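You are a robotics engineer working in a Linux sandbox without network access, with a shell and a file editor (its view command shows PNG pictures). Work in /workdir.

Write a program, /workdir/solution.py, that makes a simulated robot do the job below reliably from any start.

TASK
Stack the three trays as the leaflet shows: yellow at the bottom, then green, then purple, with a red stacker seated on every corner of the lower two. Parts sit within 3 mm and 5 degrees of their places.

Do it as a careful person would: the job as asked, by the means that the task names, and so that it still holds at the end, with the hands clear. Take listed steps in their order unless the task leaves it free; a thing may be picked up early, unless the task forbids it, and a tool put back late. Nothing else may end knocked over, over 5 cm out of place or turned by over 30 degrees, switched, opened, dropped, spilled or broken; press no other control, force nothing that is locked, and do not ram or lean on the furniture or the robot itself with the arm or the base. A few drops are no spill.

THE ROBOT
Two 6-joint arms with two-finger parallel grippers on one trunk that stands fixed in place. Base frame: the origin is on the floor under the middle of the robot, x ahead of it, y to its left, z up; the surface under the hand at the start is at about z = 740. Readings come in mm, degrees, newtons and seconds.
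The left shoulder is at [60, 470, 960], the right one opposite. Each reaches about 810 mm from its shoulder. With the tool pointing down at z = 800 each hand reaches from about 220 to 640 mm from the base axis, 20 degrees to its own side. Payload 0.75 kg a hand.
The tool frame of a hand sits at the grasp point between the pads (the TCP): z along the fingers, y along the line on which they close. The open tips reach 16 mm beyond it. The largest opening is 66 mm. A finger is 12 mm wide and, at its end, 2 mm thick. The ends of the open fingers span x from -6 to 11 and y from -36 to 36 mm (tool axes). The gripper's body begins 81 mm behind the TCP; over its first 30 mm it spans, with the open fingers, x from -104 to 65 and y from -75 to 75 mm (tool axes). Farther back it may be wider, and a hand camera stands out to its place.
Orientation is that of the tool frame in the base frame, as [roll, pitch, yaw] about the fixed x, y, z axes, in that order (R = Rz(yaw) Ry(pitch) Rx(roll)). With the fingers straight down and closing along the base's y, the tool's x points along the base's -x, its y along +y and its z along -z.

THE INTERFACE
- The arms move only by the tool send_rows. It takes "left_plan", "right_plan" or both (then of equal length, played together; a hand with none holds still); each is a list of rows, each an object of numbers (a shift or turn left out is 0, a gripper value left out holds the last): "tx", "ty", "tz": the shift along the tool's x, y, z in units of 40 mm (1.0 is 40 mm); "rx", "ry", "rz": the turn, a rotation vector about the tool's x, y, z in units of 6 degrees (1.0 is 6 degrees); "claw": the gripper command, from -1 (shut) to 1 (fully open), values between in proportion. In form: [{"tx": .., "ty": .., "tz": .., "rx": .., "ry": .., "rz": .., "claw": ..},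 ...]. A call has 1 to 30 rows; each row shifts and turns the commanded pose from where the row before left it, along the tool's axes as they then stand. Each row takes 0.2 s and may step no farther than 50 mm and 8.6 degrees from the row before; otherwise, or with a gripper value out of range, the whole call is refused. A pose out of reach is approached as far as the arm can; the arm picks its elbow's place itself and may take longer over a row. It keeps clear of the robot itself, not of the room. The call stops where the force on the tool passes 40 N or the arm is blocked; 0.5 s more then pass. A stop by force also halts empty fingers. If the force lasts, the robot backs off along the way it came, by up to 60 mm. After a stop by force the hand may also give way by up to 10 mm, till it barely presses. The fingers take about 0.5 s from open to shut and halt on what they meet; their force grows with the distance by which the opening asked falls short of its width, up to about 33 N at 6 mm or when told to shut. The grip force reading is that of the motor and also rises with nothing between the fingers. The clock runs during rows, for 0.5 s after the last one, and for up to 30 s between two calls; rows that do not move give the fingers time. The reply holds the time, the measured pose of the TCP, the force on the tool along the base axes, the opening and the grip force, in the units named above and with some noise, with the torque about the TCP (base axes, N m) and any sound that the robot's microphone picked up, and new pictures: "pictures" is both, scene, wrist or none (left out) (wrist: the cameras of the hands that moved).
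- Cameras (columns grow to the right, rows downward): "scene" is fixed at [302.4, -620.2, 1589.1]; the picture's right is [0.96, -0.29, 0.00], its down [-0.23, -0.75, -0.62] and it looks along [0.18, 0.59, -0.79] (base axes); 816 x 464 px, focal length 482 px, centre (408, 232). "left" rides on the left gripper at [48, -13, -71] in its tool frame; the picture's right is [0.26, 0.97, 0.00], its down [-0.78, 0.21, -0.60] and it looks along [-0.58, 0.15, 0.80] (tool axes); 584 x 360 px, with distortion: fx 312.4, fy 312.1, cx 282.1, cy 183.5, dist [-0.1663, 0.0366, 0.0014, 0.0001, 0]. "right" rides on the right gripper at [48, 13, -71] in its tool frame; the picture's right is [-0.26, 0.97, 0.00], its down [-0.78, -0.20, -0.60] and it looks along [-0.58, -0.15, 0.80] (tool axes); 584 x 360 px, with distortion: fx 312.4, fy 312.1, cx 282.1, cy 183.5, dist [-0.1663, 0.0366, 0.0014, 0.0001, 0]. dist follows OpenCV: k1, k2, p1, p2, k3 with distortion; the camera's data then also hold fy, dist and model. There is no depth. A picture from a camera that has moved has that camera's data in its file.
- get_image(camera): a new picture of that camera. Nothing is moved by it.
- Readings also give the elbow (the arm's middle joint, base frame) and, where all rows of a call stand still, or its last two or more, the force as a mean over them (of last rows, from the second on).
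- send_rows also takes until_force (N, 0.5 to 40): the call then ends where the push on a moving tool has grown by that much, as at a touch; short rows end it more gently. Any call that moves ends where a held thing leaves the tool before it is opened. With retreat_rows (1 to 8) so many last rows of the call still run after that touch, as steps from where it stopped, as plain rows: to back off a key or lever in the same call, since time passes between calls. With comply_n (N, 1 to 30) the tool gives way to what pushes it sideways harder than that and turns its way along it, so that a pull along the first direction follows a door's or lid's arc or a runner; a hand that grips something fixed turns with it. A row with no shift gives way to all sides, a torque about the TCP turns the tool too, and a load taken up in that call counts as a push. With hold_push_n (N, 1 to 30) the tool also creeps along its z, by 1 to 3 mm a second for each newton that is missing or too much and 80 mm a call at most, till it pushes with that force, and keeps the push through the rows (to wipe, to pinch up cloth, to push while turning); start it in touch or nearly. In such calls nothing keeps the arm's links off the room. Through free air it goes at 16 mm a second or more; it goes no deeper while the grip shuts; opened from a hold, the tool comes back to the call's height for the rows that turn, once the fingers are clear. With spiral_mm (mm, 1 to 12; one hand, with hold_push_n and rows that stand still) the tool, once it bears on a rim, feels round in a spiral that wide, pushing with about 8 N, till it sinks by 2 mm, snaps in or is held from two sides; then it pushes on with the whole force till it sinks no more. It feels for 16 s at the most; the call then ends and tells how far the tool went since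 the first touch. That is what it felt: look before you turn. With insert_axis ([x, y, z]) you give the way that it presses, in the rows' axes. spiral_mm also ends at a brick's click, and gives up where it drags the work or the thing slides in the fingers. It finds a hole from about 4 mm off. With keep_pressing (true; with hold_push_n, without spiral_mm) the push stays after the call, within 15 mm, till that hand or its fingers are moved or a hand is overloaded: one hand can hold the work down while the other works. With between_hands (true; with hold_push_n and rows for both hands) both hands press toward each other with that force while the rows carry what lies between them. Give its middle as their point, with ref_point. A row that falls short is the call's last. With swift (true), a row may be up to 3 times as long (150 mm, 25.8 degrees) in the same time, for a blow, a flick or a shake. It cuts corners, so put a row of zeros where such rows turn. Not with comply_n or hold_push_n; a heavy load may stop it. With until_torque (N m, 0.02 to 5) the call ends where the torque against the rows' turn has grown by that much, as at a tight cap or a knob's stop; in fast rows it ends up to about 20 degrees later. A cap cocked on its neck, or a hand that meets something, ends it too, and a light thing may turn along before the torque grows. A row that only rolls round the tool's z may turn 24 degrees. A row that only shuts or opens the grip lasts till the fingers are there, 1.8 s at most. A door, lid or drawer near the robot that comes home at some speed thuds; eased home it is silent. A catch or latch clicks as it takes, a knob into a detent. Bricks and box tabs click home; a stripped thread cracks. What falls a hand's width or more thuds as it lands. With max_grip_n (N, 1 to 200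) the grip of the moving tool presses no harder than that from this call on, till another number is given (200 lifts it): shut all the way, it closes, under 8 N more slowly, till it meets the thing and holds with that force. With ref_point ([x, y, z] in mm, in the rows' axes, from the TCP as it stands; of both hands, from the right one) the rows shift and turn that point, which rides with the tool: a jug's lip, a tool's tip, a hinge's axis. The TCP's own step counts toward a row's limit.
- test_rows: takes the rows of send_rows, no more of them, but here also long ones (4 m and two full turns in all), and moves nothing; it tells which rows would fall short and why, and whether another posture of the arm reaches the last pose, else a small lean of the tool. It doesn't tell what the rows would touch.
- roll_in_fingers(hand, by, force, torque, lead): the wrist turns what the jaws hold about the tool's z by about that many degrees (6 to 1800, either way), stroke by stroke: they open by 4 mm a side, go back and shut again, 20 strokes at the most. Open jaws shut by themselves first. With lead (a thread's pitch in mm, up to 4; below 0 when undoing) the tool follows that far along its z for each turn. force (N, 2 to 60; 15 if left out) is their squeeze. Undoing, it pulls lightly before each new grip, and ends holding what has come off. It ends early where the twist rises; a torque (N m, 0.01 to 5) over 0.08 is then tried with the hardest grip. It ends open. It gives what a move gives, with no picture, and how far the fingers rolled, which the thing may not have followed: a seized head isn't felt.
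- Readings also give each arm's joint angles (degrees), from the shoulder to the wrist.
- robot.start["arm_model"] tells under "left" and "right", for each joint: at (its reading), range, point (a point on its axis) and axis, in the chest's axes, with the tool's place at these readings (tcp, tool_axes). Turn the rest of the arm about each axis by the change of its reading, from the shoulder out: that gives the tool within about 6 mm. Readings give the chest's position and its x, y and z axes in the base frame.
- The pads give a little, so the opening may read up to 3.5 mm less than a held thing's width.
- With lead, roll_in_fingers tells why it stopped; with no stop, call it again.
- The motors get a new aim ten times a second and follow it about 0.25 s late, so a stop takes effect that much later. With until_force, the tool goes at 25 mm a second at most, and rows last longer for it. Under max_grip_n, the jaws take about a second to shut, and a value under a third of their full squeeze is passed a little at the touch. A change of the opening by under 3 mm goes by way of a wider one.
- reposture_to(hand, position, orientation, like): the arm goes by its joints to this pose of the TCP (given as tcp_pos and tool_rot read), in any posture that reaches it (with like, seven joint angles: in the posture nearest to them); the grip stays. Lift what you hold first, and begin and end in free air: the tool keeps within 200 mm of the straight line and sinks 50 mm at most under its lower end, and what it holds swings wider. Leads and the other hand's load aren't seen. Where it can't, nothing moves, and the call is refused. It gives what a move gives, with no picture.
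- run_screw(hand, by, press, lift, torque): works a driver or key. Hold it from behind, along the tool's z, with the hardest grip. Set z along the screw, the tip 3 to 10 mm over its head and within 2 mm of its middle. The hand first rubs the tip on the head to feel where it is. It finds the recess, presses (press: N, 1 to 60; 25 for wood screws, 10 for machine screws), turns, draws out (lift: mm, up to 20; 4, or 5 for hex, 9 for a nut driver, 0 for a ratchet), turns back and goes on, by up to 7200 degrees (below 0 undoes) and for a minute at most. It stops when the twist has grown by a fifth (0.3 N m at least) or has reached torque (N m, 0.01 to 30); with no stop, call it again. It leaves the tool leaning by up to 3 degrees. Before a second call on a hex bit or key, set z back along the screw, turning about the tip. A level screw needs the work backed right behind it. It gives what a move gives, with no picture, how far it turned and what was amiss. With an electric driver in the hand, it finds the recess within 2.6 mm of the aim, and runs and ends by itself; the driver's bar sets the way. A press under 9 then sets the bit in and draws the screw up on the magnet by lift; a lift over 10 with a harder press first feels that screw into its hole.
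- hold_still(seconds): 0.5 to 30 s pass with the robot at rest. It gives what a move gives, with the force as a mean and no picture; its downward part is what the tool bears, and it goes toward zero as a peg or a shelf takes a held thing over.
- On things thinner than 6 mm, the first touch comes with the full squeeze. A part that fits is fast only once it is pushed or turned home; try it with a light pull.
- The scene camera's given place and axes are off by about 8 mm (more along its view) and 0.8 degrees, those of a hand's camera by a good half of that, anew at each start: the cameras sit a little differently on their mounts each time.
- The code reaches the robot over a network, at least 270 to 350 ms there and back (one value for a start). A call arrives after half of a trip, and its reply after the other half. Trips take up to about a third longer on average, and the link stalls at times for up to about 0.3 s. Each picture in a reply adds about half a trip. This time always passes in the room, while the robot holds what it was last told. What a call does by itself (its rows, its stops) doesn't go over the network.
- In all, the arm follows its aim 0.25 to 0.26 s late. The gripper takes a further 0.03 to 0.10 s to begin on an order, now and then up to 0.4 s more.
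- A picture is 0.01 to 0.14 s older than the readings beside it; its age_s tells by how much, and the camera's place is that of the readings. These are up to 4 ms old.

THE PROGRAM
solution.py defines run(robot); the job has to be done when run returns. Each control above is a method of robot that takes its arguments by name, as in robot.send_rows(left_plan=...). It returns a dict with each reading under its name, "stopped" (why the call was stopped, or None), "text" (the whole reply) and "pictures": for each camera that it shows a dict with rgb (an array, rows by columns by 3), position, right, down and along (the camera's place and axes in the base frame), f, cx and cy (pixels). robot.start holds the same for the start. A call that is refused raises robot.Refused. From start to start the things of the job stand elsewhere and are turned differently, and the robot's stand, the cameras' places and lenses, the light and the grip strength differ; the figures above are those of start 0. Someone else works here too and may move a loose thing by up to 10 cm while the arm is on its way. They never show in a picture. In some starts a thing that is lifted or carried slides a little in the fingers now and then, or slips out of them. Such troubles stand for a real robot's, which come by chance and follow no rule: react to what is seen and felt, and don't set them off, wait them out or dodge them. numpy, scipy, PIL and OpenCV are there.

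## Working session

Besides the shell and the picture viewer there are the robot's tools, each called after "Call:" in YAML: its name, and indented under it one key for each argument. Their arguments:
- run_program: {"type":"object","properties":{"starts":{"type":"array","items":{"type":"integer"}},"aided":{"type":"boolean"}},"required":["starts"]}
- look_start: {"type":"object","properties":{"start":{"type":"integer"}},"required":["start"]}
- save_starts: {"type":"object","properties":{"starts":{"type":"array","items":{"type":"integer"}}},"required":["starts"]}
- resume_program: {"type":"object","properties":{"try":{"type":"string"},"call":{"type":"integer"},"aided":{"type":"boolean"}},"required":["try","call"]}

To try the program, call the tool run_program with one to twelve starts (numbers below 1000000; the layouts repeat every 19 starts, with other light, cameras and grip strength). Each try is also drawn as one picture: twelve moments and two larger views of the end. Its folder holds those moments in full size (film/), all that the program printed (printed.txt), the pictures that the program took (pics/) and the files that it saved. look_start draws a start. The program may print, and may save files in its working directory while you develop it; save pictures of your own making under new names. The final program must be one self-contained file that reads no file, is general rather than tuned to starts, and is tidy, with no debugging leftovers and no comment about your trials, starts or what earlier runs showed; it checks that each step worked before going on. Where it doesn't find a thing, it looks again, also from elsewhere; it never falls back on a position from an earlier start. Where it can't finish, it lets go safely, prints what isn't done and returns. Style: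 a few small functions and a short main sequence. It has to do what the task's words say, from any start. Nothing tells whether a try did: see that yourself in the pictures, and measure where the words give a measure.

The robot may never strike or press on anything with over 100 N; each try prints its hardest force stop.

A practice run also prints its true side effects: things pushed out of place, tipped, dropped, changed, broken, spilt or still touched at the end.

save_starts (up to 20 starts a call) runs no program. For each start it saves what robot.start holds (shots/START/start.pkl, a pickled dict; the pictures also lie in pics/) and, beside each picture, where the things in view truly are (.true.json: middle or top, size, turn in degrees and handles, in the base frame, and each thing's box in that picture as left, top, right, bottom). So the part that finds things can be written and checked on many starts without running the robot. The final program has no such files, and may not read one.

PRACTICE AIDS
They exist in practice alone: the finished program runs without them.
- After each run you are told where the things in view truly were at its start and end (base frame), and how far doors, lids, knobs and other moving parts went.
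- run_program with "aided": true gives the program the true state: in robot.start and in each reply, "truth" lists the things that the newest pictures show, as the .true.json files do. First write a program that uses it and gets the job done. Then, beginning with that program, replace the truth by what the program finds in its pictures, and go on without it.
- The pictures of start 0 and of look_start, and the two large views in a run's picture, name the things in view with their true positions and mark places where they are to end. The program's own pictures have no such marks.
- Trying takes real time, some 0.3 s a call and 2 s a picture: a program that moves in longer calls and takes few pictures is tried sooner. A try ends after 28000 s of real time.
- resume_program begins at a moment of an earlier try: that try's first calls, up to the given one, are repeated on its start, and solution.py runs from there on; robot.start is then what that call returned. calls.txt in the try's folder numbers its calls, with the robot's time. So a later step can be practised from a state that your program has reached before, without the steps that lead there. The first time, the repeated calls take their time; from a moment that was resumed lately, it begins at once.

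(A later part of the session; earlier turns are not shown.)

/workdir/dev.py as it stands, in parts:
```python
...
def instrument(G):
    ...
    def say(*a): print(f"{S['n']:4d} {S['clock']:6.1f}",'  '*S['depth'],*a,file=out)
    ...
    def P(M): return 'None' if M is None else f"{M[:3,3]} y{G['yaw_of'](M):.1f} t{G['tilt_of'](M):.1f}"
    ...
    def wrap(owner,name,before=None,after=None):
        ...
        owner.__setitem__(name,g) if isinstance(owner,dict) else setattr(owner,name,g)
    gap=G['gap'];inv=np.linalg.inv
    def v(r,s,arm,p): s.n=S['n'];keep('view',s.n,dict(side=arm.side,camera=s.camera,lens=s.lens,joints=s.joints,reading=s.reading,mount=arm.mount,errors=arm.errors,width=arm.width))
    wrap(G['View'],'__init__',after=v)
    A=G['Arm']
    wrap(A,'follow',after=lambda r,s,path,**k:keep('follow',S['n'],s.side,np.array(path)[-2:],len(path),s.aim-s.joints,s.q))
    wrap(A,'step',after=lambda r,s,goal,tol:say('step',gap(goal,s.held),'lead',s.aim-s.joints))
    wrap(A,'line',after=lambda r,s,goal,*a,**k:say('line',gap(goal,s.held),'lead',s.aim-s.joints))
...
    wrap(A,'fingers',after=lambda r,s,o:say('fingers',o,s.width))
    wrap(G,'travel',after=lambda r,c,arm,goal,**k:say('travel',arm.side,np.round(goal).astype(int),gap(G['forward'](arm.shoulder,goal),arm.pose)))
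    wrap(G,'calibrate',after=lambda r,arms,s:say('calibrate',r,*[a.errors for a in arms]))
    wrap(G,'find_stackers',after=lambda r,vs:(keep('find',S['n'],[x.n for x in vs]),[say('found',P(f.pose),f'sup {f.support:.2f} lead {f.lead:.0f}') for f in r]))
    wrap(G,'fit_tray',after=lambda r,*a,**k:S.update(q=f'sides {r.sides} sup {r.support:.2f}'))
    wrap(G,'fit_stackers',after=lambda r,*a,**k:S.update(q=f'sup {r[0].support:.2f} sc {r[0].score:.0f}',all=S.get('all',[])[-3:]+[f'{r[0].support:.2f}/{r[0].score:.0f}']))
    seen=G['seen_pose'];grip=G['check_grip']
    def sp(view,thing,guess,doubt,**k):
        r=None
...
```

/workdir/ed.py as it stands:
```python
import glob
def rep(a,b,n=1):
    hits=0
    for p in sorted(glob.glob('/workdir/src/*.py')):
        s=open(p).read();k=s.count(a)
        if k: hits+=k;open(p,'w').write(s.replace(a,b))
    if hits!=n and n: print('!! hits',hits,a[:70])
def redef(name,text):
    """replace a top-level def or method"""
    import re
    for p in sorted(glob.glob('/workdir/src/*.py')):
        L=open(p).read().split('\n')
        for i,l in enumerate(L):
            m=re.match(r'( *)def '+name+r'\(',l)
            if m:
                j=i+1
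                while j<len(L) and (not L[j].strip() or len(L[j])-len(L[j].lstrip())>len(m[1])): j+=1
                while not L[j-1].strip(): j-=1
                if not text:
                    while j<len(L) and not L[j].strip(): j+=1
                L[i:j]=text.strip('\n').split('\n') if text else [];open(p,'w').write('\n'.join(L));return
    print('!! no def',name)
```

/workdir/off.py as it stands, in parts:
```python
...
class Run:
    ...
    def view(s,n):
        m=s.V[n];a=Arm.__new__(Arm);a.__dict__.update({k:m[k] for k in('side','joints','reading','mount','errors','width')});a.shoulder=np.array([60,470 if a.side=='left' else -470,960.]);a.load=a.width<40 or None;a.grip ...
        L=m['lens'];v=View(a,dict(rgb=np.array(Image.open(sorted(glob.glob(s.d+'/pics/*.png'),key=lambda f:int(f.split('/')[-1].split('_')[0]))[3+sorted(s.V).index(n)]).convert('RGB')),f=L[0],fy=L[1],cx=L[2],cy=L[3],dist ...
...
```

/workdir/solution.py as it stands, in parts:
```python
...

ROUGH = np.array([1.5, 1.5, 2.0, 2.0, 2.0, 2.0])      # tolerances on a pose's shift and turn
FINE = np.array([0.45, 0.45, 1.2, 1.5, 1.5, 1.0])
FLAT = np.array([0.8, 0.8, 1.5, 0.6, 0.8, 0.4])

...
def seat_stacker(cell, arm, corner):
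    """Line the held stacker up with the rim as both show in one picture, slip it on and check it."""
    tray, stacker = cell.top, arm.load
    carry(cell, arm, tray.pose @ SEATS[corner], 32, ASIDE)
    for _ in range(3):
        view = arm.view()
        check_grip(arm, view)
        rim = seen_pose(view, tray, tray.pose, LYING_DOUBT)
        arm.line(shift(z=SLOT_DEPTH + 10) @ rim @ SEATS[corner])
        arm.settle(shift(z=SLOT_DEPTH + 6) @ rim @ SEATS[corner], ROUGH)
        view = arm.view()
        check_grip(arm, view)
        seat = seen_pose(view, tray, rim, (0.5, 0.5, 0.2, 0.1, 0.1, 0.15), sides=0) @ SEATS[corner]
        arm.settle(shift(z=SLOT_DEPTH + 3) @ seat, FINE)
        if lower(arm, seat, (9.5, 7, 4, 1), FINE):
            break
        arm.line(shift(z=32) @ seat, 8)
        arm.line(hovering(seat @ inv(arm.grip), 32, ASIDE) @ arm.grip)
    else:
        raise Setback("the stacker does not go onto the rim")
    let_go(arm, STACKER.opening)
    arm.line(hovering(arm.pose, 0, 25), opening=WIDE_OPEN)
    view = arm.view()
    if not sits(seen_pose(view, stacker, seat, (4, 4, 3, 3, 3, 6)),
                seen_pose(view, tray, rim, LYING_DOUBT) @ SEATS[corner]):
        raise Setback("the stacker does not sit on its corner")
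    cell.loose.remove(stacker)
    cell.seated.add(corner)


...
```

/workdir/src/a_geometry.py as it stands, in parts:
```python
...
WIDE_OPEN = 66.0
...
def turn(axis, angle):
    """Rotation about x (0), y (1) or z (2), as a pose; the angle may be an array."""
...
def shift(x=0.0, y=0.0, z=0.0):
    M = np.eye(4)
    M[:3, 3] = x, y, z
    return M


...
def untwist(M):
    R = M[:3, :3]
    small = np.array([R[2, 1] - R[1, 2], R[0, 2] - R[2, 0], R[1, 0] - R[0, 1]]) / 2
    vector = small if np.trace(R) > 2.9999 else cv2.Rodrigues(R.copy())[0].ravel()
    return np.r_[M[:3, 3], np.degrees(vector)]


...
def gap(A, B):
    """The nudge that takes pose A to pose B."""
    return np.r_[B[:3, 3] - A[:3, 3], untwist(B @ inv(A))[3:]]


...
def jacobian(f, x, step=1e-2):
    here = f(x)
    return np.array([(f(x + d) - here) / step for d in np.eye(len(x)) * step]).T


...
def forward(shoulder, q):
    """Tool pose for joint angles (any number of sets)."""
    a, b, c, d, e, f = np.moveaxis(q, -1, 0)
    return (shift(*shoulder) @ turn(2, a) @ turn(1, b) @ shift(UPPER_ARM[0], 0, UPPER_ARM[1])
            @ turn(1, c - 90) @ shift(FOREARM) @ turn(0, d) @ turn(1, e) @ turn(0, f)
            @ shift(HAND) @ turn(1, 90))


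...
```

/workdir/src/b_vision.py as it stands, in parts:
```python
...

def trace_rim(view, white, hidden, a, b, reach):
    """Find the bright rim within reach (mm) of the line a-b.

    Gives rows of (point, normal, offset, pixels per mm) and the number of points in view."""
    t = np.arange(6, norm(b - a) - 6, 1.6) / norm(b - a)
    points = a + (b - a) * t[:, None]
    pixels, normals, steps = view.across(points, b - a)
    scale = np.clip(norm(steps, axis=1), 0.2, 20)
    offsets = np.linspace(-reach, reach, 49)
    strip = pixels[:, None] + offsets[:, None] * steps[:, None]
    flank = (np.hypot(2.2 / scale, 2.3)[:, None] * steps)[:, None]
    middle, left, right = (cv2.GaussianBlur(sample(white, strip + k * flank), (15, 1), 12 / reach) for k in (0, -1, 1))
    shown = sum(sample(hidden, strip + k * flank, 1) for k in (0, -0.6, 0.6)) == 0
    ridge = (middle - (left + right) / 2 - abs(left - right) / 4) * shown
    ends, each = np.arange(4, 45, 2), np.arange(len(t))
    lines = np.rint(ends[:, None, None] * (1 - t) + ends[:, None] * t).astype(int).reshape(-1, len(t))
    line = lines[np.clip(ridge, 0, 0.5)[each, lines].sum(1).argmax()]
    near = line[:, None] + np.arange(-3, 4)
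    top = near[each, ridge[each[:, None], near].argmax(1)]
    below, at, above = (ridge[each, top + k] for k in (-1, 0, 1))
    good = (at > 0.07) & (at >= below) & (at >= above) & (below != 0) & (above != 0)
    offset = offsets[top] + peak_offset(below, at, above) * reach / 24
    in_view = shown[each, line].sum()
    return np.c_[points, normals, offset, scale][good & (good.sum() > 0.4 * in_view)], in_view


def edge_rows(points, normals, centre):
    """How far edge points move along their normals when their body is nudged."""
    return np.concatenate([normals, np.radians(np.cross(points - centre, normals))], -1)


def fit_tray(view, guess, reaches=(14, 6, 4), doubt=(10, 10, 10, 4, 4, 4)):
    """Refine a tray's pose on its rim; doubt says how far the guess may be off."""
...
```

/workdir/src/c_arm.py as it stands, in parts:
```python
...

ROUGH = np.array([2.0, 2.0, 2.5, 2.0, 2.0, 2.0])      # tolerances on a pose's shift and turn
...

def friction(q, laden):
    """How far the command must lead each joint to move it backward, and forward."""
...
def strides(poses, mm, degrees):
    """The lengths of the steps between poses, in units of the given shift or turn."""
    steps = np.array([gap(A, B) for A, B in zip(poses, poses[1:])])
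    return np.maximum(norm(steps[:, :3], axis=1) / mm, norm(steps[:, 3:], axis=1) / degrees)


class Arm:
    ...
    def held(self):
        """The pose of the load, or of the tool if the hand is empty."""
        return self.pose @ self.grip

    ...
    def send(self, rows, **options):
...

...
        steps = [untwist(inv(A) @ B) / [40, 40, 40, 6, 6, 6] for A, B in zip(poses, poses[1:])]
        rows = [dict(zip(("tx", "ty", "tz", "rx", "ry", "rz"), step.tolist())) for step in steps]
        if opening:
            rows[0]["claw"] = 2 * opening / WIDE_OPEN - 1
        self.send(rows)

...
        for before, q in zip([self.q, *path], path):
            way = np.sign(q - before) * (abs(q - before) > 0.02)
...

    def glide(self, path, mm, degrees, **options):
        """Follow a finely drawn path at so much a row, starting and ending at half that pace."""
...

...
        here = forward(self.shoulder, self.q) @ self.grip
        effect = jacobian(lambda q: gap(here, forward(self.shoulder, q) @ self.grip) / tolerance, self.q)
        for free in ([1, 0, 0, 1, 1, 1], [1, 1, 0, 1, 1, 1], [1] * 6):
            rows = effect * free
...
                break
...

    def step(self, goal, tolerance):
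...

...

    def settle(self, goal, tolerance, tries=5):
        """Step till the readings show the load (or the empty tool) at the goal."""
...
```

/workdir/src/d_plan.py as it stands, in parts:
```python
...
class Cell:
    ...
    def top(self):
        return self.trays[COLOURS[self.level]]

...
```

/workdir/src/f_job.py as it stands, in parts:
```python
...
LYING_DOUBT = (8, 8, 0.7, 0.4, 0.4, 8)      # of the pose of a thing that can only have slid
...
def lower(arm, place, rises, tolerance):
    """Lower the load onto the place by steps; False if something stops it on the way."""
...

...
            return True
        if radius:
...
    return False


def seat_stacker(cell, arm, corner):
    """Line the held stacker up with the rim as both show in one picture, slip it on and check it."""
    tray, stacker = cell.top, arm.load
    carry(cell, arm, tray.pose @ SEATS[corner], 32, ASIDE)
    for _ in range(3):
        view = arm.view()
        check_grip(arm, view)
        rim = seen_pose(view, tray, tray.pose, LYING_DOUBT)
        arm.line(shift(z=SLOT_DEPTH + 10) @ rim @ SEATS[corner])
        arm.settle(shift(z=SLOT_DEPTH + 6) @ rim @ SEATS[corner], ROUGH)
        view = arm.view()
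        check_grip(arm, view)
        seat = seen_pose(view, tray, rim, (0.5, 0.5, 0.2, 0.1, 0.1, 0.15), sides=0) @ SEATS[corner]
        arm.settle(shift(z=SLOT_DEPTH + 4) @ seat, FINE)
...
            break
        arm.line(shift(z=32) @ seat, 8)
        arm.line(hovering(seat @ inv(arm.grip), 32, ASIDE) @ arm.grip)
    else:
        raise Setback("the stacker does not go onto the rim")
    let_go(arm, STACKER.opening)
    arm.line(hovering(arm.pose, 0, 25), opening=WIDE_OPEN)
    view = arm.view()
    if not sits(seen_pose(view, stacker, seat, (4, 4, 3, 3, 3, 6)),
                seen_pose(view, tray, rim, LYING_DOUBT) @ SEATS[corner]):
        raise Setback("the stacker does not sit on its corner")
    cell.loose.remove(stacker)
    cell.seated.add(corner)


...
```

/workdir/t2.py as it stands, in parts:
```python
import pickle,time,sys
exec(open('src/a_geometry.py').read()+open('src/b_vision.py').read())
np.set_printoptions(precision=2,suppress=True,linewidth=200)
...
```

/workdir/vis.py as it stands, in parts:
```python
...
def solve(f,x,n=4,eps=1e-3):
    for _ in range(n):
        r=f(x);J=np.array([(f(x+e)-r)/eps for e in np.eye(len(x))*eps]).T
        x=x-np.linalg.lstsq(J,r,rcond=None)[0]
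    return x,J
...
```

```bash
cd /workdir && python3 - <<'E'
from ed import *
redef('follow','''
    def play(self, aims, opening=None):
        """Command these joint angles one after the other, as rows of allowed length."""
        path = [self.aim]
        for aim in aims:
            count = int(strides(forward(self.shoulder, np.array([path[-1], aim])), 48, 8.3)[0]) + 1
            path += list(np.linspace(path[-1], aim, count + 1)[1:])
        self.aim, poses = path[-1], forward(self.shoulder, np.array(path))
        steps = [untwist(inv(A) @ B) / [40, 40, 40, 6, 6, 6] for A, B in zip(poses, poses[1:])]
        rows = [dict(zip(("tx", "ty", "tz", "rx", "ry", "rz"), step.tolist())) for step in steps]
        if opening:
            rows[0]["claw"] = 2 * opening / WIDE_OPEN - 1
        self.send(rows)

    def follow(self, path, opening=None):
        """Pass through the joint angles, leading each joint by its friction."""
        lead, aims = self.aim - self.joints, []
        for before, q in zip([self.q, *path], path):
            way = np.sign(q - before) * (abs(q - before) > 0.02)
            short = np.where(way < 0, *friction(q, self.has_tray)) - lead
            lead += short * np.where(way * short > 0, 1, np.minimum(abs(q - before) / 10, 1))
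            aims.append(q - self.errors[:6] + lead)
        self.play(aims, opening)
''')
redef('step','''
    def joint_change(self, nudge, tolerance):
        """How the joints give the load a nudge: without the sticky shoulder and elbow if that will do."""
        here = forward(self.shoulder, self.q) @ self.grip
        effect = jacobian(lambda q: gap(here, forward(self.shoulder, q) @ self.grip) / tolerance, self.q)
        for free in ([1, 0, 0, 1, 1, 1], [1, 1, 0, 1, 1, 1], [1] * 6):
            rows = effect * free
            change = np.linalg.solve(rows.T @ rows + 0.03 * np.eye(6), rows.T @ (nudge / tolerance))
            if abs(nudge / tolerance - rows @ change).max() < 0.6:
                break
        return change

    def step(self, goal, tolerance):
        """One small move of the load (or the empty tool) toward the goal."""
        change = self.joint_change(gap(self.held, goal) * [0.7, 0.7, 1, 0.8, 0.8, 0.8], tolerance)
        backward, onward = np.array(friction(self.q, self.has_tray)) - (self.aim - self.joints)
        slack = np.maximum(onward - 0.3, 0) * (change > 0.1) + np.minimum(backward + 0.3, 0) * (change < -0.1)
        self.play([self.aim + change + slack * [0, 1, 1, 0, 0, 0]])

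    def stir(self, radius, press):
        """Move the load once round a small level circle while aiming so much lower."""
        circle = [radius * turn(2, angle)[:2, 0] for angle in range(0, 361, 40)] + [(0, 0)]
        self.play([self.aim + self.joint_change(np.array([x, y, -press, 0, 0, 0]), FINE) for x, y in circle])
''')
rep("FINE = np.array([0.45, 0.45, 1.2, 1.5, 1.5, 1.0])","FINE = np.array([0.8, 0.8, 1.8, 1.5, 1.5, 1.2])")
rep("ROUGH = np.array([1.5, 1.5, 2.0, 2.0, 2.0, 2.0])","ROUGH = np.array([2.0, 2.0, 2.5, 2.0, 2.0, 2.0])")
rep("FLAT = np.array([0.8, 0.8, 1.5, 0.6, 0.8, 0.4])","FLAT = np.array([1.1, 1.1, 2.0, 0.7, 0.9, 0.5])")
rep("tries=6","tries=5")
rep('''def seat_stacker(''','''def slip_on(arm, seat):
    """Lower a stacker's slot over the rim, feeling round for it if it stands on top."""
    lower(arm, seat, (10, 7.5, 4), FINE)
    for radius, press in ((1.5, 7), (2.5, 3), (3.5, 2), (0, 0)):
        if arm.held[2, 3] < seat[2, 3] + 5.5:
            arm.step(shift(z=seat[2, 3] + 0.5 - arm.held[2, 3]) @ arm.held, FINE)
            return True
        if radius:
            arm.stir(radius, press)
    return False


def seat_stacker(''')
rep("if lower(arm, seat, (9.5, 7, 4, 1), FINE):","if slip_on(arm, seat):")
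rep("SLOT_DEPTH + 3) @ seat","SLOT_DEPTH + 4) @ seat")
s=open('dev.py').read().replace("    wrap(A,'fingers'","    wrap(A,'stir',after=lambda r,s,*a:say('STIR',a,P(s.held)))\n    wrap(A,'fingers'");open('dev.py','w').write(s)
E
cat > t7.py <<'E'
exec(open('off.py').read())
R=Run('014_start8');s=[s for s in R.seen if s[1]==76][-1];v=R.view(76)
src=open('src/b_vision.py').read();a=src.index('def trace_rim');b=src.index('def edge_rows')
exec(src[a:b].replace("    return np.c_","    if in_view: m=shown[each,line];print(reach,in_view,good.sum(),at[m][::5],(top-line)[m][::5],offset[m][::5])\n    if in_view and reach==4: print(middle[m][len(middle[m])//2,::2],ridge[m][len(middle[m])//2,::2])\n    return np.c_"))
fit_tray(v,s[3],(10,5,4),LYING_DOUBT)
E
python3 t7.py
```

```text
10 45 44 [0.69 0.73 0.8  1.01 0.94 1.04 1.07 0.91 0.81] [0 1 1 1 1 1 1 1 1] [-0.17 -0.08 -0.07 -0.04 -0.05 -0.13 -0.01 -0.    0.05]
10 81 80 [0.81 0.85 0.88 0.87 0.9  0.94 0.94 0.93 0.84 0.85 0.89 0.81 0.84 0.82 0.84 0.79 0.8 ] [0 1 1 1 1 1 0 0 1 0 1 1 1 0 0 0 0] [-0.49  0.13  0.2   0.08  0.12  0.14  0.1   0.15  0.23  0.13  0.25  0.29  0.32  0.36  0.41  0.48  0.48]
5 45 44 [0.71 0.73 0.8  1.02 0.95 1.06 1.07 0.92 0.82] [0 1 1 1 1 1 1 1 1] [ 0.1   0.09  0.06  0.07  0.04 -0.07  0.01 -0.01  0.01]
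5 81 74 [0.87 0.85 0.89 0.87 0.9  0.96 0.94 0.95 0.86 0.84 0.9  0.82 0.84 0.82 0.84 0.78 0.8 ] [1 3 3 3 3 3 2 2 2 1 2 2 2 1 1 1 1] [-0.48  0.07  0.11 -0.03 -0.02 -0.03 -0.09 -0.06 -0.01 -0.13 -0.04 -0.02 -0.02 -0.    0.02  0.05  0.04]
4 45 44 [0.68 0.73 0.81 1.03 0.97 1.07 1.09 0.93 0.83] [ 0  0 -1 -1 -1 -1 -1 -1 -1] [ 0.4   0.09  0.07  0.07  0.04 -0.08  0.01 -0.02  0.01]
[3.93 3.92 3.88 3.82 3.77 3.75 3.82 3.99 4.26 4.52 4.71 4.79 4.74 4.61 4.46 4.31 4.17 4.01 3.81 3.58 3.38 3.23 3.14 3.09 3.08] [-0.45 -0.5  -0.64 -0.76 -0.82 -0.76 -0.58 -0.28  0.09  0.48  0.82  1.02  1.06  0.96  0.75  0.45  0.12 -0.23 -0.54 -0.78 -0.93 -0.98 -0.97 -0.96 -0.95]
4 82 20 [0.77 0.86 0.89 0.88 0.91 0.97 0.94 0.95 0.85 0.85 0.9  0.81 0.84 0.78 0.79 0.73 0.75] [0 3 3 3 3 3 3 3 3 3 3 3 3 3 3 3 3] [-0.55  0.1   0.13 -0.01  0.01 -0.01 -0.07 -0.06  0.   -0.12 -0.04 -0.02 -0.02 -0.17 -0.17 -0.17 -0.17]
[4.55 4.51 4.41 4.3  4.22 4.22 4.32 4.52 4.76 4.99 5.16 5.23 5.22 5.14 5.02 4.88 4.76 4.65 4.55 4.47 4.41 4.37 4.35 4.33 4.33] [-0.35 -0.42 -0.6  -0.79 -0.88 -0.84 -0.65 -0.35  0.01  0.35  0.62  0.79  0.84  0.79  0.63  0.33  0.03 -0.24 -0.43 -0.54 -0.57 -0.54 -0.48 -0.42 -0.4 ]
```

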